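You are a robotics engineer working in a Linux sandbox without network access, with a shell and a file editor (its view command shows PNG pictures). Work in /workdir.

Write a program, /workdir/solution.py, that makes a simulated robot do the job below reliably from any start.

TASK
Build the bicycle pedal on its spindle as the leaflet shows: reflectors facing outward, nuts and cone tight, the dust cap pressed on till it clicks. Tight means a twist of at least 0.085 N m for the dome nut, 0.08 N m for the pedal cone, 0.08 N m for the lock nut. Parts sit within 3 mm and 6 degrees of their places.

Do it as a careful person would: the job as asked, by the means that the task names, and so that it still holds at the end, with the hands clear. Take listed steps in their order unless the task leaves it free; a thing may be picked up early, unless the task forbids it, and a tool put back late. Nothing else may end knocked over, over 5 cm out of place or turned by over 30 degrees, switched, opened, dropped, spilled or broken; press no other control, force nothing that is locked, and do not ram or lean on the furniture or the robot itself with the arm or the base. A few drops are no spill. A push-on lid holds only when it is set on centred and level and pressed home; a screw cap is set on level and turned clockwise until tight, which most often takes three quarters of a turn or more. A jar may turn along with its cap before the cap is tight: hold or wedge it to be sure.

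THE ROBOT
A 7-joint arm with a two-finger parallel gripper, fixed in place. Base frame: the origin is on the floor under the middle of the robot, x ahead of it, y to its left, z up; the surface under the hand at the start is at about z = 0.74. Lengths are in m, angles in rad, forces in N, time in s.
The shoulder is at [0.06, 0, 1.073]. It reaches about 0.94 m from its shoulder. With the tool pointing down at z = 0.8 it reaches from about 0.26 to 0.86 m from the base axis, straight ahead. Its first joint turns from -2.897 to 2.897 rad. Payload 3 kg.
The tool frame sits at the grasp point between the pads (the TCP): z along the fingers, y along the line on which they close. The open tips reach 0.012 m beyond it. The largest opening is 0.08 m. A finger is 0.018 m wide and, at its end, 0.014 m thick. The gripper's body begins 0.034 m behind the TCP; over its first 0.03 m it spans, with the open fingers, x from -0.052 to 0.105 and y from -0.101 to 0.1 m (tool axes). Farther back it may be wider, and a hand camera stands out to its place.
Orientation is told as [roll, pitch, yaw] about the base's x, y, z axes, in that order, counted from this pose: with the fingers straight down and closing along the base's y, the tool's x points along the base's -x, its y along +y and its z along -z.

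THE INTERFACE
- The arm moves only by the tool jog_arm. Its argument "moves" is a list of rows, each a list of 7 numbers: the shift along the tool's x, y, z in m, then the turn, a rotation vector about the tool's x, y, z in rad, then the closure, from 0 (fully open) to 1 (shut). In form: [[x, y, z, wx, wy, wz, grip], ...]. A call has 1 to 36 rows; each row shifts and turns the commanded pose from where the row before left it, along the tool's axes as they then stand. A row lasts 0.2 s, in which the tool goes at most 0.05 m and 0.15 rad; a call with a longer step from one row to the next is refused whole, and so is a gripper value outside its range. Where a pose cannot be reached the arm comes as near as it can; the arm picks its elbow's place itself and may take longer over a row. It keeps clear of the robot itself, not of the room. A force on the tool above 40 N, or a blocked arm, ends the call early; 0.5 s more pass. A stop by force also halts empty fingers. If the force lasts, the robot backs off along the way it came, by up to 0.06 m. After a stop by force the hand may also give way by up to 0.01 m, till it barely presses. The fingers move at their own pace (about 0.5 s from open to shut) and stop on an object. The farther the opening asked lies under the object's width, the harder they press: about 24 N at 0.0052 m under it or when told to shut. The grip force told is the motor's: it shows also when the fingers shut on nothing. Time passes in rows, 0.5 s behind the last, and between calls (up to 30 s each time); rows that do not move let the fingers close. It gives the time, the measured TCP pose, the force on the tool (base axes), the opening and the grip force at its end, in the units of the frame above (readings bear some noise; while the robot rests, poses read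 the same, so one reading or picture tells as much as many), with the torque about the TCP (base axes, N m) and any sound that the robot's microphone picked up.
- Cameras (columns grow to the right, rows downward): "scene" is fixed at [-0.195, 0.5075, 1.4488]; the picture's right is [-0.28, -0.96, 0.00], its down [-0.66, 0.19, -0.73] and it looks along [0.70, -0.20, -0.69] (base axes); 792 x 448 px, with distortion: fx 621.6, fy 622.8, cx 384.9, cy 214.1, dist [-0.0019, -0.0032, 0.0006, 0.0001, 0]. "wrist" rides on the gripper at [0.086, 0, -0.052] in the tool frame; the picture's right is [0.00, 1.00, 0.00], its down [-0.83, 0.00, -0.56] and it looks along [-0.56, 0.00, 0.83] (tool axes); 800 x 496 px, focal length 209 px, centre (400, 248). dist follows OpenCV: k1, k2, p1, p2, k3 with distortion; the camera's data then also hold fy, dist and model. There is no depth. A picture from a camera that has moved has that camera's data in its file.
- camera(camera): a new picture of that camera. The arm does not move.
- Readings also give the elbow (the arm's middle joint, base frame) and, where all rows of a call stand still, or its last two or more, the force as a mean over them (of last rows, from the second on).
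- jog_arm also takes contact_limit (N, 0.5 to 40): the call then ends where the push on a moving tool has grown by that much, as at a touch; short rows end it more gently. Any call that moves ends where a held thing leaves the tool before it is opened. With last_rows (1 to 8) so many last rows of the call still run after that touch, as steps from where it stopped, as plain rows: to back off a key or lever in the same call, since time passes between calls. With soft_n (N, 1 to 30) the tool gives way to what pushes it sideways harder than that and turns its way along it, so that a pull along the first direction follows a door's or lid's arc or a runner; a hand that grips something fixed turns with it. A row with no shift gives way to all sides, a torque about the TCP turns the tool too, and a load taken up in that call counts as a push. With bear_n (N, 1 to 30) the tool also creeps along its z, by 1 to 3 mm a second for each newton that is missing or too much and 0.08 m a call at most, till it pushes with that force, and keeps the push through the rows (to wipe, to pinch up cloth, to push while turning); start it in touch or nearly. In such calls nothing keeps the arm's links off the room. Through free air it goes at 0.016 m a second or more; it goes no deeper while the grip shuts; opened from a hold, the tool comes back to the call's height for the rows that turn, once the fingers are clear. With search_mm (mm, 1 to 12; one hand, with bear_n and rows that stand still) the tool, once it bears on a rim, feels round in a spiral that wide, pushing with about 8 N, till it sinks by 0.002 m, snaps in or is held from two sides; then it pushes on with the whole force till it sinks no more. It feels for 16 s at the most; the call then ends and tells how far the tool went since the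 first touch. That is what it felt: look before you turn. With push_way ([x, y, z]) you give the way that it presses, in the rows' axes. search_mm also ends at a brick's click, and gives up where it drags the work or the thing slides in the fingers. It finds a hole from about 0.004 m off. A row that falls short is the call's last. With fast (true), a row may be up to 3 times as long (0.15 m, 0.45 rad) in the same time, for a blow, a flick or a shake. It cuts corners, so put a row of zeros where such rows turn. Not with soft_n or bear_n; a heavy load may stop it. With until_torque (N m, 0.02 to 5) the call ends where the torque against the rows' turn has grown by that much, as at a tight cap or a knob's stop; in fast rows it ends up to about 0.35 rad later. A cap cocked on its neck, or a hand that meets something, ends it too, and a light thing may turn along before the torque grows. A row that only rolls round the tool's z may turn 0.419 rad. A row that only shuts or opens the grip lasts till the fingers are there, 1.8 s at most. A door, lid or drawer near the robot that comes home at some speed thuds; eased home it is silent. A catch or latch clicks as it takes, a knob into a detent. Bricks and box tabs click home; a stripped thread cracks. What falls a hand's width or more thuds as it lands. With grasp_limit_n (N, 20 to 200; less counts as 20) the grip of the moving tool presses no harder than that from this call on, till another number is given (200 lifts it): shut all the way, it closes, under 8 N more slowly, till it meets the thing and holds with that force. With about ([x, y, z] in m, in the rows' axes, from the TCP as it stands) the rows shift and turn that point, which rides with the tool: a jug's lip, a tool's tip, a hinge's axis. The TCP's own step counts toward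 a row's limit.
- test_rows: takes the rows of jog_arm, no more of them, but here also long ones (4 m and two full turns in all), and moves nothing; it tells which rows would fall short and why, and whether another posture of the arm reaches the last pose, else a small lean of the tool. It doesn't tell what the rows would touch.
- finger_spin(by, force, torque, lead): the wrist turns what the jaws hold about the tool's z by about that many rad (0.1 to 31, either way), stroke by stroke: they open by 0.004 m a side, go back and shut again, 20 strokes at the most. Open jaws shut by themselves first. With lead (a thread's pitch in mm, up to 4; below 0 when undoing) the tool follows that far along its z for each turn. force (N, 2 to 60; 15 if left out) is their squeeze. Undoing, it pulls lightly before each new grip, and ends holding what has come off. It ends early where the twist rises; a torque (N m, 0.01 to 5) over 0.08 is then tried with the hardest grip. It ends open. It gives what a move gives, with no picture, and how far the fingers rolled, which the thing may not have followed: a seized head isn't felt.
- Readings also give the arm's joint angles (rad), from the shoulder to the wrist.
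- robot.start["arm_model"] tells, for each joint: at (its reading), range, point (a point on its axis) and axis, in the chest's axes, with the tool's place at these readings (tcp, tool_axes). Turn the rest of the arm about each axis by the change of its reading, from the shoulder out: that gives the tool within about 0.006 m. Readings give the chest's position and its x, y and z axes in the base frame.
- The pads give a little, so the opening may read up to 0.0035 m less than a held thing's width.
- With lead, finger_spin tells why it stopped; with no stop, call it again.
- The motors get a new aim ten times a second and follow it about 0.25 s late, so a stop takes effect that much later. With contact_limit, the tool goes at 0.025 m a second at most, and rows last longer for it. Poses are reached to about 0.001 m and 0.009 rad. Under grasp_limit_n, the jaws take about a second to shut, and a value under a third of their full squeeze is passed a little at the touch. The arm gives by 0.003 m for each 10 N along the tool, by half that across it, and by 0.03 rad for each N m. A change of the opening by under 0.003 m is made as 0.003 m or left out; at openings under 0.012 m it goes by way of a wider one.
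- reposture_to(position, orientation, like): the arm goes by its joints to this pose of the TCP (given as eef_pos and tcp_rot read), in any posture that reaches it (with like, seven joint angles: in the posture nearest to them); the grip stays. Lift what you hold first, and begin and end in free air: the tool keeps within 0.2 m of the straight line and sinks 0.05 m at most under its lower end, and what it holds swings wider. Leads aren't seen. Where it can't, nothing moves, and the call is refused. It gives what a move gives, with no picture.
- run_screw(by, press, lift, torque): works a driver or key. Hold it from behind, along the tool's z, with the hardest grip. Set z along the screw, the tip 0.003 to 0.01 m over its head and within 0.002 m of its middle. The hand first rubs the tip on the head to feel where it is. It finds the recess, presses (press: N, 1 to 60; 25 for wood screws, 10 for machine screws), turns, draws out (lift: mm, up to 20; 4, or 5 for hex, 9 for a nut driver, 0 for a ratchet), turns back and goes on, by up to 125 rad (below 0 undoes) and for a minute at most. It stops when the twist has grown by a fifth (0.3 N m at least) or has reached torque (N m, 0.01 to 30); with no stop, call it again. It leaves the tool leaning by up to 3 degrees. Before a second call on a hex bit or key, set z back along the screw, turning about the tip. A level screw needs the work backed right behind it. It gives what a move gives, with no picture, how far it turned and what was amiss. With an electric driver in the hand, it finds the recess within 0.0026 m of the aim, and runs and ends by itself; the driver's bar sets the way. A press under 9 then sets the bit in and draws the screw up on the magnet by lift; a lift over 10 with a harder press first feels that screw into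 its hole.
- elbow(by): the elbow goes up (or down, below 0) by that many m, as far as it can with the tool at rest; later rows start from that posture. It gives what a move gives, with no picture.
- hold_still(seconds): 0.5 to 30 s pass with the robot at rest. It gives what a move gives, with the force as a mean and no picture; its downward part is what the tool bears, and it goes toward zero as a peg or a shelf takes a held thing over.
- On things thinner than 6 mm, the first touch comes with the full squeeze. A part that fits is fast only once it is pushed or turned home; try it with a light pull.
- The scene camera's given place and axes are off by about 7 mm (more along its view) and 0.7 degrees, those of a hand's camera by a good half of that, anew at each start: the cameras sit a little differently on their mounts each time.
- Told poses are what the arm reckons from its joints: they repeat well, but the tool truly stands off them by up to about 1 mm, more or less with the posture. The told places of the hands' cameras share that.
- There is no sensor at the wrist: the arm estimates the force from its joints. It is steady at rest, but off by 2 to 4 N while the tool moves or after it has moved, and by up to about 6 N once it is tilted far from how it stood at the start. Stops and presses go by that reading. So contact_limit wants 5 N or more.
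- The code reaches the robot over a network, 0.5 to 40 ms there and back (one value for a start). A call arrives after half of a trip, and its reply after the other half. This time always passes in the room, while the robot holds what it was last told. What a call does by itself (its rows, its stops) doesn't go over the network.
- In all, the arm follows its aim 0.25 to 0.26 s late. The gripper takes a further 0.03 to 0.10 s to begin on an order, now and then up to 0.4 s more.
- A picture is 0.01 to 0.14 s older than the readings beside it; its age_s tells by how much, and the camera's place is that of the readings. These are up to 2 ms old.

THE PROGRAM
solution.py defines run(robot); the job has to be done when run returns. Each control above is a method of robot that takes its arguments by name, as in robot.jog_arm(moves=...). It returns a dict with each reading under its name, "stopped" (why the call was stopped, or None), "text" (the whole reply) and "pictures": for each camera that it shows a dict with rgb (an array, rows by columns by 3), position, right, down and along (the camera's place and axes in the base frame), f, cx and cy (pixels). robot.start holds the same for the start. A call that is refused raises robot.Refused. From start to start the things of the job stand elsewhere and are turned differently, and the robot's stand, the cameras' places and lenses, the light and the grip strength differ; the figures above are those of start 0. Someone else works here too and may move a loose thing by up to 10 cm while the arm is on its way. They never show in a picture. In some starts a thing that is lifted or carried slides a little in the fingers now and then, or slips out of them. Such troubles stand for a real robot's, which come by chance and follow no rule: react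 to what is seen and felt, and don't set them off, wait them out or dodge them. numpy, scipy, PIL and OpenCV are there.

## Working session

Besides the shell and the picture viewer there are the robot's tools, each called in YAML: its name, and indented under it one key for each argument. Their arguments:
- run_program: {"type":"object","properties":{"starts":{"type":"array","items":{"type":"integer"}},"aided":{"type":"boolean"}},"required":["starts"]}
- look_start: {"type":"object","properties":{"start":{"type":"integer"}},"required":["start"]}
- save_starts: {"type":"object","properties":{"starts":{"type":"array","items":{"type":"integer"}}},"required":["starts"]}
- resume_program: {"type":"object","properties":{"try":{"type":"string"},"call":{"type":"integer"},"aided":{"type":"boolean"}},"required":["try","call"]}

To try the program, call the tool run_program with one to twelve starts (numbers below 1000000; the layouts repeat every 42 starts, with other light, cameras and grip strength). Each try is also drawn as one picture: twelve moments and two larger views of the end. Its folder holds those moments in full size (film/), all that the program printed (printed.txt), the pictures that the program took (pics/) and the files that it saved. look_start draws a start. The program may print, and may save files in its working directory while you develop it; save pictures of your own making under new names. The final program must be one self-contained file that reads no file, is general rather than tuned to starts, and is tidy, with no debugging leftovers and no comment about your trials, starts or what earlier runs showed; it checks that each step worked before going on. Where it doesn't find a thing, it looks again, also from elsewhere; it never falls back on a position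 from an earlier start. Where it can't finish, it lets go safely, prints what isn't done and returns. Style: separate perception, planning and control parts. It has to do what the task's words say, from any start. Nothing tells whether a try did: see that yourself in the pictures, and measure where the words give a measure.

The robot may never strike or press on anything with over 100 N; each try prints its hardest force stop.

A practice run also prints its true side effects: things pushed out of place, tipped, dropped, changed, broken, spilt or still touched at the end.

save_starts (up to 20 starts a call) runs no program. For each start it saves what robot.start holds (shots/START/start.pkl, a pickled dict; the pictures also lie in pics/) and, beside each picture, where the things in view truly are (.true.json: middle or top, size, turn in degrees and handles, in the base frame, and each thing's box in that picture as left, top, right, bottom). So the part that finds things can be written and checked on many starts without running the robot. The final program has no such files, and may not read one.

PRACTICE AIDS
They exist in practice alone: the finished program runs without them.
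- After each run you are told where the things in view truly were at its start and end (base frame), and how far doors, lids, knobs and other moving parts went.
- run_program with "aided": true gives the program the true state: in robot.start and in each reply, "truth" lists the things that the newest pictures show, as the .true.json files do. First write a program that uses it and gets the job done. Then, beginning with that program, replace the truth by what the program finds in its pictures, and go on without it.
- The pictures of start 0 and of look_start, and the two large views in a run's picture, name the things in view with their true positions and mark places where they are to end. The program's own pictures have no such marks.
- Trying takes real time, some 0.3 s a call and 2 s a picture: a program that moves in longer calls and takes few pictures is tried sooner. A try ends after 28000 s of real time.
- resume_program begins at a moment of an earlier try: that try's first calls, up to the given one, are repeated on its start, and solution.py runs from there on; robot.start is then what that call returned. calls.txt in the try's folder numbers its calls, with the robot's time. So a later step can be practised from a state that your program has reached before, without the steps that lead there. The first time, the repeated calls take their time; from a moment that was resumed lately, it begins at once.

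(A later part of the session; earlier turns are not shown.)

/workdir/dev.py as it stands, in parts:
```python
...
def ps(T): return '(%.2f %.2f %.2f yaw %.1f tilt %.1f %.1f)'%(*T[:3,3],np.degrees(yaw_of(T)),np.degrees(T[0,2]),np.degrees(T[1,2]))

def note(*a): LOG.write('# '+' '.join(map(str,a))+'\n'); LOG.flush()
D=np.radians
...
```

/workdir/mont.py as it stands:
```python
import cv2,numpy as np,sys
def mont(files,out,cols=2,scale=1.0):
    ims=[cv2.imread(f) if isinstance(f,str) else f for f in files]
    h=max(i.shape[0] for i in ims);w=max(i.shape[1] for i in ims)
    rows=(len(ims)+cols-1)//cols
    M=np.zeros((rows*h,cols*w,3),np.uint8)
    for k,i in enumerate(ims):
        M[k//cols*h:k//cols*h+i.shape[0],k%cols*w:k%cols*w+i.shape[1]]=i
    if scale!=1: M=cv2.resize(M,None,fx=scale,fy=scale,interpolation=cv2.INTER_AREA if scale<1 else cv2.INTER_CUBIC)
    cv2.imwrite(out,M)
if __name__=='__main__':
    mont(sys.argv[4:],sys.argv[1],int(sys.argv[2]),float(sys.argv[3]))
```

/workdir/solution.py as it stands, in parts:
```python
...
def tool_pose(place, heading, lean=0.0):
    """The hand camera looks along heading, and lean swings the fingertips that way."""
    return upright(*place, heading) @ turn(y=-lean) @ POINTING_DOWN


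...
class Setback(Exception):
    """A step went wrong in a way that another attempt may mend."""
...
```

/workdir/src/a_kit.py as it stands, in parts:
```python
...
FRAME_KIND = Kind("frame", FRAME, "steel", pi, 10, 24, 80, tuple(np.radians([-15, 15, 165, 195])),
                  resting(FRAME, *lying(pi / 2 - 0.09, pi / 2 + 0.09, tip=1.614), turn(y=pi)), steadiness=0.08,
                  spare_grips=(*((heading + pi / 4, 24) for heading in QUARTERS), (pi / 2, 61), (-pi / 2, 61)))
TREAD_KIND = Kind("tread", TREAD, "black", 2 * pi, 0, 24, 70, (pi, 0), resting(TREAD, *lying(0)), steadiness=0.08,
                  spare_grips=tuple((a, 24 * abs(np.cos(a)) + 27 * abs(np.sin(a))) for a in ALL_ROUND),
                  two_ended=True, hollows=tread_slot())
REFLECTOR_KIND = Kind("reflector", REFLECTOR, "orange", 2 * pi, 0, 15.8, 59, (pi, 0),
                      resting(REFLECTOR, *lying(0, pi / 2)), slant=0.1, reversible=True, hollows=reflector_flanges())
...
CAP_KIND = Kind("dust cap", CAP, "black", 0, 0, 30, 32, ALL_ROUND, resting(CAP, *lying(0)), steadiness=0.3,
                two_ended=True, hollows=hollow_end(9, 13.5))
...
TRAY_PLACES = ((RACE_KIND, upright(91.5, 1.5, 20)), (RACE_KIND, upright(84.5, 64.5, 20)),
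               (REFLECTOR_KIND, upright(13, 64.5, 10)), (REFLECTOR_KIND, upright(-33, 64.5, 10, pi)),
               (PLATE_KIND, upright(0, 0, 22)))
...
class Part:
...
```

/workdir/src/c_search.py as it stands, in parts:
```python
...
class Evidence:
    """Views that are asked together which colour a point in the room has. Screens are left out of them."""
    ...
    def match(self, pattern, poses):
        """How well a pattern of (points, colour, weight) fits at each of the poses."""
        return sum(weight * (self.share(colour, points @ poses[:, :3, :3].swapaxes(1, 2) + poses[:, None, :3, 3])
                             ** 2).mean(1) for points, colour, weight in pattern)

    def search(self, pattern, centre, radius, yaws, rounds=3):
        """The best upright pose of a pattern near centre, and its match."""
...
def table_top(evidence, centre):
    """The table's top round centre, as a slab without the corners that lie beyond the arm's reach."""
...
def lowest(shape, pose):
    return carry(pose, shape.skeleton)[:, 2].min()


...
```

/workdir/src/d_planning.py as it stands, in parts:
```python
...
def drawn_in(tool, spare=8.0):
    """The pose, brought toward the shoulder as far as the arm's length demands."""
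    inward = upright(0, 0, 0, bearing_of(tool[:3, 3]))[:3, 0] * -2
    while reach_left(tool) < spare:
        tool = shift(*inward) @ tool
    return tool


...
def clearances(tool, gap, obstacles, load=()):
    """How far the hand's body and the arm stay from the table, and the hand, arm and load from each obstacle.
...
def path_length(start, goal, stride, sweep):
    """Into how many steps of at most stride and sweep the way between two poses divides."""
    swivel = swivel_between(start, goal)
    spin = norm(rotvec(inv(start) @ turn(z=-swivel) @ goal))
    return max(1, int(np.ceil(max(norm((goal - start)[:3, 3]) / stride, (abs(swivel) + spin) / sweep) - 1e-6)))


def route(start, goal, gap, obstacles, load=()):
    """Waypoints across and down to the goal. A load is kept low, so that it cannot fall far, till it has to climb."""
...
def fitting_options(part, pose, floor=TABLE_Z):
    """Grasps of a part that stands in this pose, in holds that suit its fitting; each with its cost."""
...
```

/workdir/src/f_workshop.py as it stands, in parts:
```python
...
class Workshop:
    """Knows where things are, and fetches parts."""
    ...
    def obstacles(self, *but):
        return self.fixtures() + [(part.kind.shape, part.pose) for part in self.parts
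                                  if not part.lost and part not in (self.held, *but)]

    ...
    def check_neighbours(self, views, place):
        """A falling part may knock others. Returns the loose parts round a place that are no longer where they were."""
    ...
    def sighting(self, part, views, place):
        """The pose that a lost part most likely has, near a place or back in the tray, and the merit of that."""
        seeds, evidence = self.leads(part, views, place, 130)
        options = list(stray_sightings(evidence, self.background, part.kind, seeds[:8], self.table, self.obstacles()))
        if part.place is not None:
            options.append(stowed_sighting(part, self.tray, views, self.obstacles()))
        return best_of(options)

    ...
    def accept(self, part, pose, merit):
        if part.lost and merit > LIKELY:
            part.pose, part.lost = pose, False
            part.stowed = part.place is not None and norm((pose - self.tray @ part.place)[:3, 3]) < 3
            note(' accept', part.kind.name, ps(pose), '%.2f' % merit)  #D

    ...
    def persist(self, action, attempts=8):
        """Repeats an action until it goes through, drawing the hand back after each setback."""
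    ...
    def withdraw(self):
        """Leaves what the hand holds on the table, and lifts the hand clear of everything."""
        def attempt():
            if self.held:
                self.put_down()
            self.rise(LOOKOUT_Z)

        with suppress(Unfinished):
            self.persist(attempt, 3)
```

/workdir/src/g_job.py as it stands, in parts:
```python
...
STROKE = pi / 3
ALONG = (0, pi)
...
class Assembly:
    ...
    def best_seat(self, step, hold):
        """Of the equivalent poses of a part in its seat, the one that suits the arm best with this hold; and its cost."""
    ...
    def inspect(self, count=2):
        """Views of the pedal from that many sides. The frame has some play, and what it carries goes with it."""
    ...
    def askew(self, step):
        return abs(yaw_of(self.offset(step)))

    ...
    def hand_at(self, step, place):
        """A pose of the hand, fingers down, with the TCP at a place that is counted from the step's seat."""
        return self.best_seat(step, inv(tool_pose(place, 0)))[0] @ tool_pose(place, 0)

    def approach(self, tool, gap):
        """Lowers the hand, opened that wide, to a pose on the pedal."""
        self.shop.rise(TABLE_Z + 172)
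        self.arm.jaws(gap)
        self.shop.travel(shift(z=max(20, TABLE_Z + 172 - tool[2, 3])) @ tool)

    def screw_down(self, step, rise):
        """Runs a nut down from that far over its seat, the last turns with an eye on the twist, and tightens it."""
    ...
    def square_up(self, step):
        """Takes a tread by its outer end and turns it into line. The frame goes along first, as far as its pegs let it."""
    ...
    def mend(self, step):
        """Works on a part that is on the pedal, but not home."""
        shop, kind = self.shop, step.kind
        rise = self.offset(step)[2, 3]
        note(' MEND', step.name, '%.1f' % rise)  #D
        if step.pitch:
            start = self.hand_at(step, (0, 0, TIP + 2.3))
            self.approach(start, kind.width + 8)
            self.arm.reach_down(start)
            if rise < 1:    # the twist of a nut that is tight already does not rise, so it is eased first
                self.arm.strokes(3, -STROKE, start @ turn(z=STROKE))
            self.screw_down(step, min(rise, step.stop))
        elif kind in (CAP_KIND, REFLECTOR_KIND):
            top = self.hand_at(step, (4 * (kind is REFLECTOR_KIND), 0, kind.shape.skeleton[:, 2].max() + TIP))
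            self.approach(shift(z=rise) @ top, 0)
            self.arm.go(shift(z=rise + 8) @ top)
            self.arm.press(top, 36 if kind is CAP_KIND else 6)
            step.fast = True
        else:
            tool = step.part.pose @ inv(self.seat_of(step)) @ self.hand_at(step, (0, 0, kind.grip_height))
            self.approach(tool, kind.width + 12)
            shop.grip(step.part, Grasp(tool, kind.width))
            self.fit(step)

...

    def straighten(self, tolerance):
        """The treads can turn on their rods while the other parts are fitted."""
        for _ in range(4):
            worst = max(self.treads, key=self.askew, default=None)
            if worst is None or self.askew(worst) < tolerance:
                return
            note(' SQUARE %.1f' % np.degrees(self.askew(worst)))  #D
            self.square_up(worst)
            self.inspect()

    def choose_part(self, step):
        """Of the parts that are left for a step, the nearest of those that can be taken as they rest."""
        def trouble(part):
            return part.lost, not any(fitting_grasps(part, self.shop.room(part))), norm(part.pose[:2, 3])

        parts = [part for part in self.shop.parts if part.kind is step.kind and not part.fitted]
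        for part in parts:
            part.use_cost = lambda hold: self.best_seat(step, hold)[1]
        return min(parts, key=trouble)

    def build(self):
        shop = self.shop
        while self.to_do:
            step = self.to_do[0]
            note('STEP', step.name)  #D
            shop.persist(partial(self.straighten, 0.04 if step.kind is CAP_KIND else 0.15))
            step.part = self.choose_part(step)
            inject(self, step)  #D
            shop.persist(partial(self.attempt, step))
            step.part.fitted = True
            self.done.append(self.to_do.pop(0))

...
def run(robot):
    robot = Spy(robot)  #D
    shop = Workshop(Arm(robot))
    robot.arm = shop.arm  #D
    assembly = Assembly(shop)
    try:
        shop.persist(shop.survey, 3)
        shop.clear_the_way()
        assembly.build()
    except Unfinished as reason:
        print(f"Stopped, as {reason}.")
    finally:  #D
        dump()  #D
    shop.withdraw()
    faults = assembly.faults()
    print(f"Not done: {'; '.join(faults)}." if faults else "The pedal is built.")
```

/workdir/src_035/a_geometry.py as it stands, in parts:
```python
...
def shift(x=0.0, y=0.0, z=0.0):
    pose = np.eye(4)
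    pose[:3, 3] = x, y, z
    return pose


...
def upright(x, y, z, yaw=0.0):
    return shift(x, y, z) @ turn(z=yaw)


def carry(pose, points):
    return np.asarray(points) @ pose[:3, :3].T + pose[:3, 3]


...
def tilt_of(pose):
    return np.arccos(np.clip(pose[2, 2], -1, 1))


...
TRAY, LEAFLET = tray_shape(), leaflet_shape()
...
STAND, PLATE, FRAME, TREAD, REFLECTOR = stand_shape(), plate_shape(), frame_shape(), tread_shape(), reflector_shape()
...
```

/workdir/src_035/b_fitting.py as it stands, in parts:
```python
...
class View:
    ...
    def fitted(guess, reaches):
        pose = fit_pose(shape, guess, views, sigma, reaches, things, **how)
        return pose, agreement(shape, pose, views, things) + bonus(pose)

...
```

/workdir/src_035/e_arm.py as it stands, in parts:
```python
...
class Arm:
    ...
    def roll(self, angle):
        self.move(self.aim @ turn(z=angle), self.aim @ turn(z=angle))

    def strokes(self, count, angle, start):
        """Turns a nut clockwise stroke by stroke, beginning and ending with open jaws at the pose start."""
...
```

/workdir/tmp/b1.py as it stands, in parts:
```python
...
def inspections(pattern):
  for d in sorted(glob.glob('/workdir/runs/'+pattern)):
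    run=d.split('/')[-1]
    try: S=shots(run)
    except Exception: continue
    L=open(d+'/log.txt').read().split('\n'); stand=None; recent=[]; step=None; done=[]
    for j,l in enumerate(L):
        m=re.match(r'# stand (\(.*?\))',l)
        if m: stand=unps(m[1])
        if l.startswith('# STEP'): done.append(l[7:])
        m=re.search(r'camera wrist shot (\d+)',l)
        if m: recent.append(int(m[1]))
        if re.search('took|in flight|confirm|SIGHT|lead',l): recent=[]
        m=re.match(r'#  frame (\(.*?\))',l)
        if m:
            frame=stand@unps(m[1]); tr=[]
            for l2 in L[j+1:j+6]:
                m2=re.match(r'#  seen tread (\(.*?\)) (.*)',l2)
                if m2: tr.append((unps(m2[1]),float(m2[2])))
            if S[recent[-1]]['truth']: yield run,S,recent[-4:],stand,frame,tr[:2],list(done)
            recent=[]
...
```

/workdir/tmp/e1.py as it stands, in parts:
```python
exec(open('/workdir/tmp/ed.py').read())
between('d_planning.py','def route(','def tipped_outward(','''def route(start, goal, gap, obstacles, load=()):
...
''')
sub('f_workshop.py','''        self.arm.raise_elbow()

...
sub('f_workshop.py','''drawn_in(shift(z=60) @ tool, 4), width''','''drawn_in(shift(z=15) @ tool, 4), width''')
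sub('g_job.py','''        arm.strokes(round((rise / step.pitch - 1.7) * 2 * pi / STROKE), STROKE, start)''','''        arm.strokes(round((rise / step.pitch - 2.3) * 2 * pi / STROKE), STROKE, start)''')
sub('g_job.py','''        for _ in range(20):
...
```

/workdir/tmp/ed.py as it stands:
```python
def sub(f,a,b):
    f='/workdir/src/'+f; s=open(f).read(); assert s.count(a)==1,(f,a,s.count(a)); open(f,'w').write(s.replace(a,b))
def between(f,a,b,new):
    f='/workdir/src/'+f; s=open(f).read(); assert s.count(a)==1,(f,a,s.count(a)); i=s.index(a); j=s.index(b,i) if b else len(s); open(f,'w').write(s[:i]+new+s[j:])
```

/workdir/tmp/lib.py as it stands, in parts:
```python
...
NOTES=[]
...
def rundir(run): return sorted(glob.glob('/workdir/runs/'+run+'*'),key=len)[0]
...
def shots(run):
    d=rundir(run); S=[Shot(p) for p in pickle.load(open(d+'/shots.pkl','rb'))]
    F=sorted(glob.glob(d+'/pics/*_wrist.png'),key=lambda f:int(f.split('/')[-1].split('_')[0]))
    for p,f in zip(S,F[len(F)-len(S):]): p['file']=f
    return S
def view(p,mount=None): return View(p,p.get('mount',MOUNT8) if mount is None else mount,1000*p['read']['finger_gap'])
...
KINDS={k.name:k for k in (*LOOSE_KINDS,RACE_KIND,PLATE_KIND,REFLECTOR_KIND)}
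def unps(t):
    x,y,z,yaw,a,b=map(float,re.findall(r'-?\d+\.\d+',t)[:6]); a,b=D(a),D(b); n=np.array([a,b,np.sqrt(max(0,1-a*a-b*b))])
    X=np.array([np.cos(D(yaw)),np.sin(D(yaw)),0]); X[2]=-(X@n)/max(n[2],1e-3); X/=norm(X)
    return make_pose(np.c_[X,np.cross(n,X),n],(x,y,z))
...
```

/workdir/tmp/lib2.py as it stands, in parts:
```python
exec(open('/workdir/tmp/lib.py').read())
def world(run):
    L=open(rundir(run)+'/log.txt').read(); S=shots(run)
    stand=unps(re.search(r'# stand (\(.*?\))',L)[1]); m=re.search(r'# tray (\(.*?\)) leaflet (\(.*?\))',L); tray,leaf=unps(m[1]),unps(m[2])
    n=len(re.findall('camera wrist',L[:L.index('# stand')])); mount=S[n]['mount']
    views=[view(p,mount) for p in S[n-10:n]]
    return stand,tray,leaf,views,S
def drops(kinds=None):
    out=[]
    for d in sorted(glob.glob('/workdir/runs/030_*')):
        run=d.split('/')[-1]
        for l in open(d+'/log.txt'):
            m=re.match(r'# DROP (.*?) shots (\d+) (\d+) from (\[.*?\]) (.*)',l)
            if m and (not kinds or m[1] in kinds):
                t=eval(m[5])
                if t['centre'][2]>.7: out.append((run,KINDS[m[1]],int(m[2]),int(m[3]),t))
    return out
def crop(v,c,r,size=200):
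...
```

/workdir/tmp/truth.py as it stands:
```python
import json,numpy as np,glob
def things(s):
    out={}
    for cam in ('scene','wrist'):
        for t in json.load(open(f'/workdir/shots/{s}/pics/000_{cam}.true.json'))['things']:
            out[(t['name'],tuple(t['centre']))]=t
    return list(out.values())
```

```bash
cd /workdir && cat > tmp/e2.py <<'E'
exec(open('/workdir/tmp/ed.py').read())
between('g_job.py','''            if rise < 1:    #''','''        elif kind in (CAP_KIND, REFLECTOR_KIND):''','''            if rise < 1:    # the twist of a nut that is tight already does not rise, so it is eased first
                self.arm.roll(STROKE)
                self.arm.strokes(3, -STROKE, self.arm.aim)
            self.screw_down(step, min(rise, step.stop))
            step.fast |= rise < 1 and step.attempts > 2     # not even the hardest grip moves it
''')
between('g_job.py','''    def straighten(self''','''    def choose_part(''','''    def straighten(self, last_chance):
        """The treads can turn on their rods while the other parts are fitted. The cap will be in the way of them."""
        if last_chance:
            self.inspect(4)
        for _ in range(4):
            worst = max(self.treads, key=self.askew, default=None)
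            if worst is None or self.askew(worst) < (0.04 if last_chance else 0.15):
                return
            note(' SQUARE %.1f' % np.degrees(self.askew(worst)))  #D
            self.square_up(worst)
            self.inspect(4 if last_chance else 2)

''')
sub('g_job.py','partial(self.straighten, 0.04 if step.kind is CAP_KIND else 0.15)','partial(self.straighten, step.kind is CAP_KIND)')
E
python3 tmp/e2.py && cat > tmp/b2.py <<'E'
exec(open('/workdir/tmp/lib2.py').read())
import time
# routes from each loose part to its hover pose
for run in ('035_start11','035_start37','035_start33'):
    stand,tray,leaf,views,S=world(run); L=open(rundir(run)+'/log.txt').read()
    parts=[(KINDS[m[1]],unps(m[2])) for m in re.finditer(r'# found (.*?) (\(.*?\))',L)][:8]+[(k,tray@p) for k,p in TRAY_PLACES]
    for k,p in parts:
        obs=[(STAND,stand),(TRAY,tray),(LEAFLET,leaf)]+[(k2.shape,p2) for k2,p2 in parts if p2 is not p]
        part=Part(k,p); opts=sorted(fitting_options(part,p),key=lambda o:o[0])
        if not opts: continue
        tool=opts[0][1].tool; hold=inv(tool)@p
        goal=min((stand@upright(0,0,153,a)@inv(hold) for a in (0,pi)),key=twist_cost)
        t=time.time(); st=drawn_in(shift(z=25)@tool,4); W=route(st,goal,k.width,obs,[(k.shape,hold)]); t=time.time()-t
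        P=[st]
        for g in W:
            n=path_length(P[-1],g,40,.14); P+=[between(P[-1],g,s) for s in np.arange(1,n+1)/n]
        fine=[between(a,b,s) for a,b in zip(P[2:-2],P[3:-1]) for s in (0,.25,.5,.75)]
        c=min(clearances(q,k.width,obs,[(k.shape,hold)]).min() for q in fine)
        print(k.name[:6],'%.1fs'%t,'clear %.0f'%c,'reach %.0f'%min(map(reach_left,P)),' '.join('%d'%(lowest(k.shape,q@hold)-740) for q in P))
E
python3 tmp/b2.py | cut -c1-150
```

```text
dome n 0.1s clear 20 reach 112 25 54 83 113 113 113 135 158 165 173 173 173 173 153
cone 0.0s clear 22 reach 20 24 54 83 113 113 113 113 113 143 173 173 173 153
dust c 0.1s clear 25 reach 110 25 49 64 86 109 109 109 139 169 169 169 153
tread 0.1s clear 19 reach 98 24 39 39 39 54 54 69 99 129 159 159 159 153
tread 0.0s clear 19 reach 69 24 39 54 69 99 129 159 159 159 153
frame 0.0s clear 19 reach 104 24 39 69 107 144 159 159 153
ball r 0.1s clear 18 reach 113 45 54 54 54 54 54 54 84 114 144 159 159 159 153
ball r 0.1s clear 18 reach 77 45 69 84 99 99 99 99 114 114 137 159 159 159 153
reflec 0.1s clear 25 reach 86 34 49 72 94 94 94 94 94 132 169 169 153
reflec 0.1s clear 25 reach 86 34 49 72 94 94 94 94 132 169 169 153
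end pl 0.1s clear 18 reach 113 46 73 73 73 73 103 133 163 163 163 153
cone 0.0s clear 9 reach 47 24 54 83 113 113 113 135 158 165 173 173 173 173 153
dome n 0.0s clear 13 reach 44 25 54 83 113 113 113 113 143 173 173 173 173 153
tread 0.0s clear 19 reach 118 24 39 47 54 69 84 92 99 129 159 159 159 159 153
tread 0.0s clear 19 reach 118 24 54 54 54 54 62 69 99 129 159 159 159 159 159 153
dust c 0.0s clear 19 reach 122 25 64 94 94 94 116 139 169 169 169 153
frame 0.0s clear 19 reach 94 24 39 39 39 69 99 99 99 99 99 129 159 159 159 159 153
ball r 0.1s clear 18 reach 125 45 54 54 54 69 69 92 114 114 144 159 159 159 153
ball r 0.1s clear 18 reach 82 45 84 84 99 99 99 114 114 144 159 159 159 153
reflec 0.0s clear 25 reach 97 34 49 72 94 94 94 94 94 132 169 169 153
reflec 0.1s clear 21 reach 101 34 49 49 49 79 109 139 169 169 153
end pl 0.1s clear 18 reach 125 46 73 73 73 73 103 133 163 163 163 153
lock n 0.1s clear 19 reach 143 25 53 53 53 83 113 113 113 113 135 158 173 173 173 153
dome n 0.1s clear 19 reach 51 25 53 53 53 53 53 53 83 113 113 143 158 173 173 153
cone 0.1s clear 19 reach 101 25 53 53 53 68 83 113 113 113 135 158 173 173 153
tread 0.0s clear 19 reach 137 24 39 39 69 69 69 84 99 129 159 159 153
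tread 0.1s clear 19 reach 27 24 54 54 54 54 62 69 99 129 159 159 159 159 159 153
dust c 0.0s clear 21 reach 110 25 49 49 49 49 71 94 131 169 169 169 169 153
frame 0.1s clear 19 reach 135 24 39 39 39 54 54 54 54 54 54 69 99 129 159 159 159 159 159 153
ball r 0.1s clear 18 reach 145 45 54 54 69 69 69 69 92 114 137 159 159 153
ball r 0.1s clear 18 reach 145 45 54 84 99 99 99 99 114 114 137 159 159 153
reflec 0.1s clear 25 reach 137 34 49 72 94 94 94 94 132 169 169 153
reflec 0.1s clear 24 reach 137 34 49 49 64 79 109 139 169 169 153
end pl 0.1s clear 18 reach 145 46 72 72 87 102 132 162 162 162 153
```

```bash
cd /workdir && cat > tmp/b3.py <<'E'
exec(open('/workdir/tmp/lib2.py').read())
run='035_start33'
stand,tray,leaf,views,S=world(run); L=open(rundir(run)+'/log.txt').read()
def shop_at():
    shop=Workshop(None); shop.stand,shop.tray,shop.leaflet=stand,tray,leaf
    shop.evidence=Evidence(views); shop.table=table_top(shop.evidence,stand[:3,3])
    shop.parts=[Part(k,tray@p,p,stowed=True) for k,p in TRAY_PLACES]+[Part(KINDS[m[1]],unps(m[2])) for m in re.finditer(r'# found (.*?) (\(.*?\))',L)][:8]
    shop.background=Evidence(views,shop.obstacles()[3:])
    return shop
idx=[]; cur=[]
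for l in L.split('\n'):
    m=re.search(r'camera wrist shot (\d+)',l)
    if m: cur.append(int(m[1]))
    m=re.match(r'#  SIGHTING tread \[(.*?)\]',l)
    if m: idx.append((cur[-3:],np.array(list(map(float,m[1].split())))))
for ii,place in idx[:2]+idx[3:4]:
    shop=shop_at()
    for p in shop.parts:
        if p.kind is FRAME_KIND: p.pose=stand@shift(z=38.5); p.fitted=True
    t=[p for p in shop.parts if p.kind is TREAD_KIND]; part=t[0]; part.lost=True; t[1].pose=upright(-64,731,740,D(160))
    V=[view(S[i]) for i in ii]; NOTES.clear()
    gone=shop.check_neighbours(V,place); print(ii,place,NOTES); NOTES.clear()
    pose,m=shop.sighting(part,V,place); print(' tread',carry(pose,TREAD.middle).round(),'tilt %.0f %.2f'%(np.degrees(tilt_of(pose)),m),ps(pose)); shop.accept(part,pose,m)
    for o in gone:
        pose,m=shop.sighting(o,V,o.pose[:3,3]); print(' ',o.kind.name,ps(pose),'%.2f'%m)
E
python3 tmp/b3.py
```

```text
[85, 86, 87] [159. 598. 740.] [' neighbour dust cap moved 6.4 0.21']
 tread [ 96. 697. 752.] tilt 90 1.12 (110.09 727.46 751.94 yaw -27.9 tilt -26.8 -50.6)
  dust cap (63.44 707.16 739.99 yaw -0.0 tilt -0.0 0.0) 1.09
[88, 89, 90] [ 96. 721. 740.] [' neighbour dust cap moved 7.0 0.21']
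 tread [ 96. 696. 752.] tilt 90 1.16 (110.20 727.25 751.95 yaw -27.6 tilt -26.6 -50.8)
  dust cap (63.25 706.69 740.00 yaw 0.0 tilt -0.0 -0.0) 1.10
[100, 101, 102] [ 82. 666. 740.] [' neighbour dust cap moved 6.1 0.22']
 tread [ 96. 696. 752.] tilt 90 1.22 (110.42 727.16 751.95 yaw -27.7 tilt -26.6 -50.7)
  dust cap (63.28 707.13 740.00 yaw -0.0 tilt -0.0 0.0) 1.12
```

```bash
cd /workdir && cat > tmp/e3.py <<'E'
exec(open('/workdir/tmp/ed.py').read())
between('g_job.py','''        return self.best_seat(step, inv(tool_pose(place, 0)))[0]''','''    def approach(''','''        for grip in (tool_pose(place, heading) for heading in ALONG):
            seat = self.best_seat(step, inv(grip))[0]
            if seat is not None:
                return seat @ grip
        raise Setback(f"the hand cannot get at the {step.name}")

''')
sub('g_job.py','''    except Unfinished as reason:
        print(f"Stopped, as {reason}.")
''','''    except Exception as reason:     # whatever has gone wrong, the hand still has to let go safely
        print(f"Stopped: {reason}.")
        import traceback; note('EXC', traceback.format_exc())  #D
''')
sub('f_workshop.py','''        with suppress(Unfinished):
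            self.persist(attempt, 3)''','''        with suppress(Exception):
            self.persist(attempt, 3)''')
E
python3 tmp/e3.py
cat > mkfinal.sh <<'E'
cat src/*.py | grep -v '#D$' > solution.py
python3 - <<'P'
import ast,re,builtins
s=open('/workdir/solution.py').read(); t=ast.parse(s)
used={n.id for n in ast.walk(t) if isinstance(n,ast.Name) and isinstance(n.ctx,ast.Load)}|{n.attr for n in ast.walk(t) if isinstance(n,ast.Attribute) and isinstance(n.ctx,ast.Load)}
defs={n.name for n in ast.walk(t) if isinstance(n,(ast.FunctionDef,ast.ClassDef))}|{n.id for n in ast.walk(t) if isinstance(n,ast.Name) and isinstance(n.ctx,ast.Store)}|{(a.asname or a.name) for n in ast.walk(t) if isinstance(n,(ast.Import,ast.ImportFrom)) for a in n.names}
args={a.arg for n in ast.walk(t) if isinstance(n,ast.arguments) for a in n.args+n.kwonlyargs+[x for x in (n.vararg,n.kwarg) if x]}|{n.name for n in ast.walk(t) if isinstance(n,ast.ExceptHandler)}
print('unused',sorted(defs-used)); print('undefined',sorted({n.id for n in ast.walk(t) if isinstance(n,ast.Name) and isinstance(n.ctx,ast.Load)}-defs-args-set(dir(builtins))))
L=s.split('\n'); print(len(L),'lines; long:',[(i+1,len(l)) for i,l in enumerate(L) if len(l)>120])
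P
E
sh mkfinal.sh; sh mk.sh; python3 -c "import ast;ast.parse(open('/workdir/solution.py').read())"
```

```text
unused ['_', '__init__', '__str__', 'run']
undefined []
2368 lines; long: [(1074, 130), (1078, 129), (1082, 123), (1372, 121), (1535, 121), (1656, 125), (1929, 122), (1943, 130), (2093, 122), (2266, 123)]
```

```bash
cd /workdir && sed -i 's/^DROPS=0/DROPS=2/' solution.py && rm -rf runs/02[4-9]_start*/film runs/03[1-3]_start*/film; df -h . | tail -1
```

```text
/dev/vda        252G  6.9G   75G   9% /
```

run_program:
  starts: [76,77,80,81,82,83,79,53,44,72]
  aided: true

```text
start 76: the program ran to its end; ended at 1697 s after 681 calls; force stops 0; side effects: none; picture: runs/036_start76/film.png
truly, at the start (base frame, m): pedal ball race middle [0.558, 0.304, 0.762], turned -38.0 degrees; pedal ball race middle [0.592, 0.358, 0.762], turned -38.0 degrees; pedal frame middle [0.226, 0.549, 0.782], turned 73.0 degrees; rubber tread middle [0.298, 0.475, 0.774], turned -45.0 degrees; pedal reflector middle [0.498, 0.432, 0.779], turned 142.0 degrees; rubber tread middle [0.151, 0.591, 0.774], turned 16.0 degrees; pedal reflector middle [0.537, 0.401, 0.779], turned -38.0 degrees; end plate middle [0.485, 0.359, 0.764], turned -38.0 degrees; dome nut middle [0.475, 0.572, 0.747], turned 62.0 degrees; dome nut middle [0.401, 0.641, 0.747], turned 41.0 degrees; pedal cone middle [0.395, 0.263, 0.745], turned -159.0 degrees; lock nut middle [0.446, 0.267, 0.744], turned -32.0 degrees; dust cap middle [0.298, 0.607, 0.757], turned 157.0 degrees
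truly, at the end (base frame, m): pedal frame middle [0.36, 0.5, 0.821], turned 134.0 degrees; rubber tread middle [0.34, 0.521, 0.816], turned 136.0 degrees; pedal reflector middle [0.333, 0.528, 0.819], turned 136.0 degrees; rubber tread middle [0.379, 0.479, 0.816], turned -47.0 degrees; end plate middle [0.359, 0.5, 0.852], turned -46.0 degrees; dome nut middle [0.34, 0.52, 0.861], turned 115.0 degrees; dome nut middle [0.379, 0.48, 0.861], turned 38.0 degrees; dust cap middle [0.36, 0.5, 0.872], turned 178.0 degrees; pedal parts board middle [0.527, 0.364, 0.753], turned -38.0 degrees; pedal leaflet middle [0.531, 0.824, 0.873], turned -44.0 degrees
Setback: the part has left the fingers.
Setback: the part has left the fingers.
Setback: the part has left the fingers.
The pedal is built.

start 77: the program ran to its end; ended at 1908 s after 772 calls; force stops 0; side effects: none; picture: runs/036_start77/film.png
truly, at the start (base frame, m): pedal ball race middle [0.595, 0.045, 0.762], turned -95.0 degrees; pedal ball race middle [0.659, 0.046, 0.762], turned -95.0 degrees; pedal frame middle [0.547, 0.409, 0.782], turned 125.0 degrees; rubber tread middle [0.701, 0.582, 0.774], turned -88.0 degrees; pedal reflector middle [0.67, 0.166, 0.779], turned 85.0 degrees; rubber tread middle [0.456, 0.652, 0.774], turned 21.0 degrees; pedal reflector middle [0.665, 0.116, 0.779], turned -95.0 degrees; end plate middle [0.602, 0.137, 0.764], turned -95.0 degrees; dome nut middle [0.433, 0.144, 0.747], turned 172.0 degrees; dome nut middle [0.497, 0.095, 0.747], turned 175.0 degrees; pedal cone middle [0.438, 0.303, 0.745], turned 42.0 degrees; lock nut middle [0.66, 0.323, 0.744], turned -73.0 degrees; dust cap middle [0.651, 0.465, 0.757], turned 76.0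 degrees
truly, at the end (base frame, m): pedal frame middle [0.608, 0.3, 0.821], turned 91.0 degrees; rubber tread middle [0.607, 0.329, 0.816], turned 93.0 degrees; pedal reflector middle [0.609, 0.261, 0.819], turned -91.0 degrees; rubber tread middle [0.609, 0.271, 0.816], turned -90.0 degrees; end plate middle [0.608, 0.3, 0.852], turned -89.0 degrees; dome nut middle [0.608, 0.328, 0.861], turned -148.0 degrees; dome nut middle [0.609, 0.272, 0.861], turned -83.0 degrees; dust cap middle [0.608, 0.3, 0.872], turned 31.0 degrees; pedal leaflet middle [0.823, 0.289, 0.873], turned -92.0 degrees; pedal parts board middle [0.628, 0.105, 0.753], turned -95.0 degrees
Setback: the part has left the fingers.
Setback: the part has left the fingers.
Setback: the dome nut is not where it was.
The pedal is built.

start 80: the program ran to its end; ended at 1574 s after 578 calls; force stops 0; side effects: none; picture: runs/036_start80/film.png
truly, at the start (base frame, m): pedal ball race middle [0.506, 0.409, 0.762], turned -42.0 degrees; pedal ball race middle [0.542, 0.461, 0.762], turned -42.0 degrees; pedal frame middle [0.197, 0.639, 0.782], turned 72.0 degrees; rubber tread middle [0.116, 0.598, 0.774], turned -1.0 degrees; pedal reflector middle [0.453, 0.541, 0.779], turned 138.0 degrees; rubber tread middle [0.367, 0.708, 0.774], turned 146.0 degrees; pedal reflector middle [0.49, 0.508, 0.779], turned -42.0 degrees; end plate middle [0.436, 0.469, 0.764], turned -42.0 degrees; dome nut middle [0.534, 0.562, 0.747], turned -81.0 degrees; dome nut middle [0.233, 0.503, 0.747], turned 36.0 degrees; pedal cone middle [0.339, 0.353, 0.745], turned 115.0 degrees; lock nut middle [0.431, 0.386, 0.744], turned 175.0 degrees; dust cap middle [0.311, 0.488,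 0.757], turned 155.0 degrees; pedal parts board middle [0.478, 0.472, 0.753], turned -42.0 degrees
truly, at the end (base frame, m): pedal frame middle [0.324, 0.606, 0.821], turned 134.0 degrees; rubber tread middle [0.304, 0.627, 0.816], turned 135.0 degrees; rubber tread middle [0.344, 0.585, 0.816], turned -47.0 degrees; pedal reflector middle [0.351, 0.578, 0.819], turned -47.0 degrees; end plate middle [0.324, 0.606, 0.852], turned -46.0 degrees; dome nut middle [0.344, 0.586, 0.861], turned -37.0 degrees; dome nut middle [0.305, 0.626, 0.861], turned 47.0 degrees; dust cap middle [0.324, 0.606, 0.872], turned 166.0 degrees; pedal parts board middle [0.478, 0.472, 0.753], turned -42.0 degrees; pedal leaflet middle [0.593, 0.748, 0.873], turned -44.0 degrees
Setback: the part has left the fingers.
The pedal is built.

start 81: the program ran to its end; ended at 1700 s after 673 calls; force stops 0; side effects: none; picture: runs/036_start81/film.png
truly, at the start (base frame, m): pedal ball race middle [0.697, -0.149, 0.762], turned -94.0 degrees; pedal ball race middle [0.76, -0.147, 0.762], turned -94.0 degrees; pedal frame middle [0.837, 0.187, 0.782], turned 82.0 degrees; rubber tread middle [0.877, 0.01, 0.774], turned -128.0 degrees; pedal reflector middle [0.769, -0.027, 0.779], turned 86.0 degrees; rubber tread middle [0.852, 0.37, 0.774], turned 137.0 degrees; pedal reflector middle [0.765, -0.077, 0.779], turned -94.0 degrees; end plate middle [0.701, -0.057, 0.764], turned -94.0 degrees; dome nut middle [0.541, -0.154, 0.747], turned 106.0 degrees; dome nut middle [0.636, 0.194, 0.747], turned -164.0 degrees; pedal cone middle [0.574, -0.053, 0.745], turned 79.0 degrees; lock nut middle [0.805, 0.058, 0.744], turned -99.0 degrees; dust cap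 middle [0.736, 0.204, 0.757], turned -39.0 degrees
truly, at the end (base frame, m): pedal frame middle [0.708, 0.1, 0.821], turned 89.0 degrees; rubber tread middle [0.708, 0.129, 0.816], turned 91.0 degrees; pedal reflector middle [0.707, 0.138, 0.819], turned 91.0 degrees; rubber tread middle [0.707, 0.07, 0.816], turned -92.0 degrees; end plate middle [0.708, 0.1, 0.852], turned -90.0 degrees; dome nut middle [0.708, 0.128, 0.861], turned 173.0 degrees; dome nut middle [0.707, 0.072, 0.861], turned -58.0 degrees; dust cap middle [0.708, 0.1, 0.872], turned -10.0 degrees; pedal parts board middle [0.728, -0.089, 0.753], turned -95.0 degrees; pedal leaflet middle [1.034, 0.16, 0.873], turned -97.0 degrees
Setback: the part has left the fingers.
Setback: the tread is not where it was.
Setback: the part has left the fingers.
Setback: the jaws closed to 0.0 mm on the lock nut.
The pedal is built.

start 82: the program ran to its end; ended at 1693 s after 655 calls; force stops 0; side effects: none; picture: runs/036_start82/film.png
truly, at the start (base frame, m): pedal ball race middle [0.602, 0.353, 0.762], turned -43.0 degrees; pedal ball race middle [0.639, 0.404, 0.762], turned -43.0 degrees; pedal frame middle [0.202, 0.692, 0.782], turned 67.0 degrees; rubber tread middle [0.358, 0.484, 0.774], turned -170.0 degrees; pedal reflector middle [0.551, 0.485, 0.779], turned 137.0 degrees; rubber tread middle [0.273, 0.56, 0.774], turned 12.0 degrees; pedal reflector middle [0.588, 0.451, 0.779], turned -43.0 degrees; end plate middle [0.533, 0.414, 0.764], turned -43.0 degrees; dome nut middle [0.466, 0.293, 0.747], turned 145.0 degrees; dome nut middle [0.349, 0.606, 0.747], turned 61.0 degrees; pedal cone middle [0.282, 0.395, 0.745], turned -161.0 degrees;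 lock nut middle [0.459, 0.398, 0.744], turned -165.0 degrees; dust cap middle [0.312, 0.518, 0.757], turned -2.0 degrees; pedal parts board middle [0.575, 0.415, 0.753], turned -43.0 degrees
truly, at the end (base frame, m): pedal frame middle [0.395, 0.536, 0.821], turned 134.0 degrees; rubber tread middle [0.375, 0.557, 0.816], turned 138.0 degrees; pedal reflector middle [0.367, 0.564, 0.819], turned 138.0 degrees; rubber tread middle [0.415, 0.515, 0.816], turned -49.0 degrees; end plate middle [0.395, 0.536, 0.852], turned -46.0 degrees; dome nut middle [0.375, 0.556, 0.861], turned -135.0 degrees; dome nut middle [0.414, 0.516, 0.861], turned -102.0 degrees; dust cap middle [0.395, 0.536, 0.872], turned 88.0 degrees; pedal parts board middle [0.575, 0.416, 0.753], turned -43.0 degrees; pedal leaflet middle [0.493, 0.814, 0.873], turned -50.0 degrees
Setback: the part has left the fingers.
The pedal is built.

start 83: the program ran to its end; ended at 5246 s after 1654 calls; force stops 0; side effects: none; picture: runs/036_start83/film.png
truly, at the start (base frame, m): pedal ball race middle [0.486, 0.385, 0.762], turned -46.0 degrees; pedal ball race middle [0.526, 0.434, 0.762], turned -46.0 degrees; pedal frame middle [0.272, 0.572, 0.782], turned 105.0 degrees; rubber tread middle [0.61, 0.636, 0.774], turned -23.0 degrees; pedal reflector middle [0.444, 0.521, 0.779], turned 134.0 degrees; rubber tread middle [0.202, 0.626, 0.774], turned 9.0 degrees; pedal reflector middle [0.478, 0.485, 0.779], turned -46.0 degrees; end plate middle [0.421, 0.451, 0.764], turned -46.0 degrees; dome nut middle [0.345, 0.537, 0.747], turned -39.0 degrees; dome nut middle [0.244, 0.708, 0.747], turned -44.0 degrees; pedal cone middle [0.506, 0.618, 0.745], turned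 140.0 degrees; lock nut middle [0.584, 0.551, 0.744], turned 140.0 degrees; dust cap middle [0.402, 0.68, 0.757], turned -117.0 degrees; pedal parts board middle [0.463, 0.45, 0.753], turned -46.0 degrees
truly, at the end (base frame, m): pedal ball race middle [0.359, 0.642, 0.86], turned -47.0 degrees; pedal frame middle [0.359, 0.642, 0.821], turned 137.0 degrees; rubber tread middle [0.38, 0.622, 0.816], turned -44.0 degrees; rubber tread middle [0.338, 0.662, 0.816], turned 141.0 degrees; pedal reflector middle [0.331, 0.669, 0.819], turned 141.0 degrees; end plate middle [0.36, 0.642, 0.852], turned -44.0 degrees; dome nut middle [0.339, 0.661, 0.861], turned 37.0 degrees; dome nut middle [0.38, 0.623, 0.861], turned 4.0 degrees; pedal cone middle [0.359, 0.642, 0.868], turned 162.0 degrees; lock nut middle [0.359, 0.642, 0.878], turned -165.0 degrees; dust cap middle [0.195, 0.693, 0.755], turned -111.0 degrees; hub ball race middle [0.074, 0.894, 0.762], turned -45.0 degrees; snap ring middle [0.121, 0.937, 0.762], turned -45.0 degrees; sprocket middle [0.041, 0.975, 0.762], turned -35.0 degrees; hub parts board middle [0.027, 0.967, 0.752], turned -45.0 degrees
Setback: the part has left the fingers.
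Setback: the part has left the fingers.
Setback: the part has left the fingers.
Setback: the dome nut is not where it was.
Setback: the part has left the fingers.
Setback: the part has left the fingers.
Setback: the part has left the fingers.
Setback: the dust cap does not come to rest upright.
Setback: the part has left the fingers.
Setback: the dust cap does not come to rest upright.
Setback: the dust cap does not come to rest upright.
Setback: the part has left the fingers.
Setback: the part has left the fingers.
Setback: the part has left the fingers.
Stopped: there were too many setbacks.
Not done: the dust cap is not fitted.

start 79: the program ran to its end; ended at 2044 s after 869 calls; force stops 0; side effects: none; picture: runs/036_start79/film.png
truly, at the start (base frame, m): pedal ball race middle [0.516, 0.481, 0.762], turned -29.0 degrees; pedal ball race middle [0.541, 0.539, 0.762], turned -29.0 degrees; pedal frame middle [0.033, 0.713, 0.782], turned -168.0 degrees; rubber tread middle [0.16, 0.65, 0.774], turned 20.0 degrees; pedal reflector middle [0.437, 0.598, 0.779], turned 151.0 degrees; rubber tread middle [0.209, 0.563, 0.774], turned -106.0 degrees; pedal reflector middle [0.48, 0.574, 0.779], turned -29.0 degrees; end plate middle [0.435, 0.524, 0.764], turned -29.0 degrees; dome nut middle [0.338, 0.835, 0.747], turned -34.0 degrees; dome nut middle [0.278, 0.726, 0.747], turned 32.0 degrees; pedal cone middle [0.351, 0.697, 0.745], turned 21.0 degrees; lock nut middle [0.476, 0.734, 0.744], turned -62.0 degrees; dust cap middle [0.141, 0.57, 0.757], turned -121.0 degrees; pedal parts board middle [0.476, 0.536, 0.753], turned -29.0 degrees
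truly, at the end (base frame, m): pedal frame middle [0.289, 0.642, 0.821], turned 135.0 degrees; rubber tread middle [0.269, 0.663, 0.816], turned 134.0 degrees; pedal reflector middle [0.263, 0.67, 0.819], turned 135.0 degrees; rubber tread middle [0.309, 0.621, 0.816], turned -46.0 degrees; end plate middle [0.289, 0.642, 0.852], turned -46.0 degrees; dome nut middle [0.27, 0.662, 0.861], turned 14.0 degrees; dome nut middle [0.309, 0.622, 0.861], turned -25.0 degrees; dust cap middle [0.289, 0.642, 0.872], turned -123.0 degrees; pedal parts board middle [0.479, 0.539, 0.753], turned -29.0 degrees; pedal leaflet middle [0.472, 0.952, 0.873], turned -49.0 degrees
Setback: the part has left the fingers.
Setback: the part has left the fingers.
Setback: the part has left the fingers.
Setback: the part has left the fingers.
The pedal is built.

start 53: the program ran to its end; ended at 1826 s after 746 calls; force stops 0; side effects: none; picture: runs/036_start53/film.png
truly, at the start (base frame, m): pedal ball race middle [0.589, 0.402, 0.762], turned -44.0 degrees; pedal ball race middle [0.628, 0.453, 0.762], turned -44.0 degrees; pedal frame middle [0.361, 0.518, 0.782], turned -44.0 degrees; rubber tread middle [0.201, 0.695, 0.774], turned -26.0 degrees; pedal reflector middle [0.542, 0.536, 0.779], turned 136.0 degrees; rubber tread middle [0.502, 0.59, 0.774], turned 161.0 degrees; pedal reflector middle [0.578, 0.501, 0.779], turned -44.0 degrees; end plate middle [0.522, 0.465, 0.764], turned -44.0 degrees; dome nut middle [0.297, 0.784, 0.747], turned -35.0 degrees; dome nut middle [0.455, 0.55, 0.747], turned -132.0 degrees; pedal cone middle [0.334, 0.733, 0.745], turned 49.0 degrees; lock nut middle [0.426, 0.76, 0.744], turned 118.0 degrees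; dust cap middle [0.262, 0.492, 0.757], turned 134.0 degrees
truly, at the end (base frame, m): pedal frame middle [0.395, 0.606, 0.821], turned -47.0 degrees; rubber tread middle [0.375, 0.627, 0.816], turned 138.0 degrees; pedal reflector middle [0.368, 0.634, 0.819], turned 139.0 degrees; rubber tread middle [0.415, 0.585, 0.816], turned -51.0 degrees; end plate middle [0.395, 0.606, 0.852], turned -47.0 degrees; dome nut middle [0.414, 0.586, 0.861], turned -1.0 degrees; dome nut middle [0.376, 0.627, 0.861], turned -133.0 degrees; dust cap middle [0.395, 0.606, 0.872], turned 117.0 degrees; pedal leaflet middle [0.626, 0.752, 0.873], turned -45.0 degrees; pedal parts board middle [0.564, 0.466, 0.753], turned -44.0 degrees
Setback: the hand does not come down to the part.
Setback: the part has left the fingers.
Setback: the part has left the fingers.
The pedal is built.

start 44: the program ran to its end; ended at 1702 s after 679 calls; force stops 0; side effects: none; picture: runs/036_start44/film.png
truly, at the start (base frame, m): pedal ball race middle [0.573, 0.497, 0.762], turned -44.0 degrees; pedal ball race middle [0.611, 0.547, 0.762], turned -44.0 degrees; pedal frame middle [0.279, 0.7, 0.782], turned -121.0 degrees; rubber tread middle [0.169, 0.737, 0.774], turned -10.0 degrees; pedal reflector middle [0.524, 0.63, 0.779], turned 136.0 degrees; rubber tread middle [0.412, 0.738, 0.774], turned 14.0 degrees; pedal reflector middle [0.56, 0.596, 0.779], turned -44.0 degrees; end plate middle [0.505, 0.559, 0.764], turned -44.0 degrees; dome nut middle [0.468, 0.508, 0.747], turned 117.0 degrees; dome nut middle [0.696, 0.591, 0.747], turned -164.0 degrees; pedal cone middle [0.353, 0.605, 0.745], turned -117.0 degrees; lock nut middle [0.545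, 0.732, 0.744], turned -93.0 degrees; dust cap middle [0.325, 0.645, 0.757], turned 22.0 degrees
truly, at the end (base frame, m): pedal frame middle [0.395, 0.677, 0.821], turned -44.0 degrees; rubber tread middle [0.416, 0.657, 0.816], turned -47.0 degrees; pedal reflector middle [0.423, 0.649, 0.819], turned -47.0 degrees; rubber tread middle [0.374, 0.697, 0.816], turned 138.0 degrees; end plate middle [0.395, 0.677, 0.852], turned -44.0 degrees; dome nut middle [0.415, 0.658, 0.861], turned -157.0 degrees; dome nut middle [0.375, 0.697, 0.861], turned -154.0 degrees; dust cap middle [0.395, 0.677, 0.872], turned 67.0 degrees; pedal parts board middle [0.547, 0.56, 0.753], turned -44.0 degrees; pedal leaflet middle [0.609, 0.932, 0.873], turned -37.0 degrees
Setback: the part has left the fingers.
The pedal is built.

start 72: the program ran to its end; ended at 3923 s after 1342 calls; force stops 0; side effects: none; picture: runs/036_start72/film.png
truly, at the start (base frame, m): pedal ball race middle [0.475, 0.465, 0.762], turned -45.0 degrees; pedal ball race middle [0.515, 0.515, 0.762], turned -45.0 degrees; pedal frame middle [0.168, 0.738, 0.782], turned 23.0 degrees; rubber tread middle [0.177, 0.597, 0.774], turned -154.0 degrees; pedal reflector middle [0.43, 0.6, 0.779], turned 135.0 degrees; rubber tread middle [0.346, 0.662, 0.774], turned -167.0 degrees; pedal reflector middle [0.465, 0.564, 0.779], turned -45.0 degrees; end plate middle [0.409, 0.529, 0.764], turned -45.0 degrees; dome nut middle [0.37, 0.393, 0.747], turned -101.0 degrees; dome nut middle [0.277, 0.553, 0.747], turned -74.0 degrees; pedal cone middle [0.247, 0.493, 0.745], turned -22.0 degrees; lock nut middle [0.208, 0.692, 0.744], turned 48.0 degrees; dust cap middle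 [0.051, 0.8, 0.757], turned 140.0 degrees
truly, at the end (base frame, m): pedal frame middle [0.289, 0.642, 0.821], turned -44.0 degrees; rubber tread middle [0.31, 0.622, 0.816], turned -43.0 degrees; rubber tread middle [0.268, 0.663, 0.816], turned 136.0 degrees; pedal reflector middle [0.261, 0.67, 0.819], turned 136.0 degrees; end plate middle [0.289, 0.642, 0.852], turned -43.0 degrees; dome nut middle [0.269, 0.661, 0.861], turned -33.0 degrees; dome nut middle [0.309, 0.623, 0.861], turned -1.0 degrees; dust cap middle [0.289, 0.642, 0.872], turned 56.0 degrees; pedal leaflet middle [0.53, 0.793, 0.873], turned -35.0 degrees; pedal parts board middle [0.451, 0.529, 0.753], turned -45.0 degrees
Setback: the part has left the fingers.
Setback: the end plate is not where it was.
Setback: the dust cap is not where it was.
Setback: the part has left the fingers.
Setback: the part has left the fingers.
Setback: the dust cap does not come to rest upright.
Setback: the dust cap is not where it was.
Setback: the dust cap does not come to rest upright.
Setback: the part has left the fingers.
The pedal is built.
```

```bash
cd /workdir; for s in 53 82 44 76; do echo == $s; grep "^#" runs/036_start$s/log.txt | awk '/STEP lock/{p=1} p' | grep "STEP dust\|SQUARE\|#  frame\|seen tread\|SETBACK\|snap" | sed -E 's/^# *//; s/ tilt [^)]*\)//; s/\([-0-9. ]* yaw//; s/seen tread/t/; s/\[.*//' | tr '\n' '|' | cut -c1-700; echo; python3 - <<E
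exec(open('/workdir/tmp/lib.py').read())
S=shots('036_start$s'); last=None
for i in range(len(S)-26,len(S)):
    y=[t['yaw'] for t in S[i]['truth'] if any(k in t['name'] for k in ('tread','frame','end plate'))]
    if y!=last and len(y)==4: print(i-len(S),y,end=' '); last=y
print()
E
done
```

```text
== 53
frame  -2.3|t  8.3 0.83|t  -3.3 0.87|STEP dust cap|frame  -2.4|t  5.8 0.83|t  -4.0 0.89|SQUARE 5.8|frame  -2.2|t  6.3 0.83|t  -4.5 0.88|SQUARE 6.3|frame  -2.0|t  5.7 0.81|t  -4.2 0.88|SQUARE 5.7|frame  -2.1|t  5.3 0.82|t  -3.9 0.89|SQUARE 5.3|frame  -2.1|t  4.5 0.81|t  -3.7 0.88|SETBACK the part has left the fingers |frame  -2.1|t  5.1 0.83|t  -4.2 0.84|pressed snap |frame  -2.0|t  5.1 0.85|t  -4.3 0.80|

-26 [-47.0, 139.0, -51.0, -47.0] -21 [-47.0, 138.0, -51.0, -47.0] -18 [-47.0, 137.0, -51.0, -47.0] -2 [-47.0, 138.0, -51.0, -47.0] 
== 82
frame  -0.6|t  7.3 0.88|t  -4.8 0.86|STEP dust cap|frame  -0.7|t  6.8 0.87|t  -4.9 0.88|SQUARE 6.8|frame  -1.4|t  4.5 0.84|t  -4.1 0.87|SQUARE 4.5|frame  -1.4|t  3.5 0.84|t  -4.2 0.88|SQUARE 4.2|frame  2.3|t  3.4 0.86|t  -3.9 0.92|SQUARE 3.9|frame  2.3|t  3.4 0.85|t  -3.0 0.90|SETBACK the part has left the fingers |frame  2.2|t  3.4 0.89|t  -3.4 0.91|pressed snap |frame  -0.3|t  4.0 0.88|t  -3.5 0.84|

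-26 [133.0, 137.0, -51.0, -47.0] -23 [137.0, 141.0, -46.0, -43.0] -2 [134.0, 138.0, -49.0, -46.0] 
== 44
frame  -2.0|t  2.7 0.88|t  -3.6 0.85|STEP dust cap|frame  -1.8|t  2.0 0.90|t  -4.2 0.89|SQUARE 4.2|frame  1.9|t  1.6 0.87|t  -3.7 0.90|SQUARE 3.7|frame  2.0|t  1.6 0.84|t  -3.1 0.89|SQUARE 3.1|frame  2.1|t  1.6 0.83|t  -3.5 0.89|SQUARE 3.5|frame  2.0|t  1.7 0.88|t  -2.8 0.88|SETBACK the part has left the fingers |frame  2.1|t  2.1 0.83|t  -2.7 0.88|pressed snap |frame  1.0|t  2.1 0.82|t  -2.8 0.87|

-26 [-43.0, -46.0, 139.0, -43.0] -2 [-44.0, -47.0, 138.0, -44.0] 
== 76
frame  0.7|t  3.0 0.90|t  -3.4 0.83|STEP dust cap|frame  0.9|t  2.6 0.88|t  -3.0 0.90|SQUARE 3.0|frame  2.0|t  2.5 0.87|t  -1.9 0.90|SQUARE 2.5|frame  -1.3|t  2.3 0.88|t  -1.4 0.88|SETBACK the part has left the fingers |frame  -1.4|t  2.6 0.89|t  -1.6 0.85|pressed snap |frame  -0.8|t  2.5 0.88|t  -1.9 0.85|

-26 [135.0, 138.0, -48.0, -44.0] -20 [136.0, 139.0, -45.0, -43.0] -17 [133.0, 136.0, -48.0, -47.0] -2 [134.0, 136.0, -47.0, -46.0] 
```

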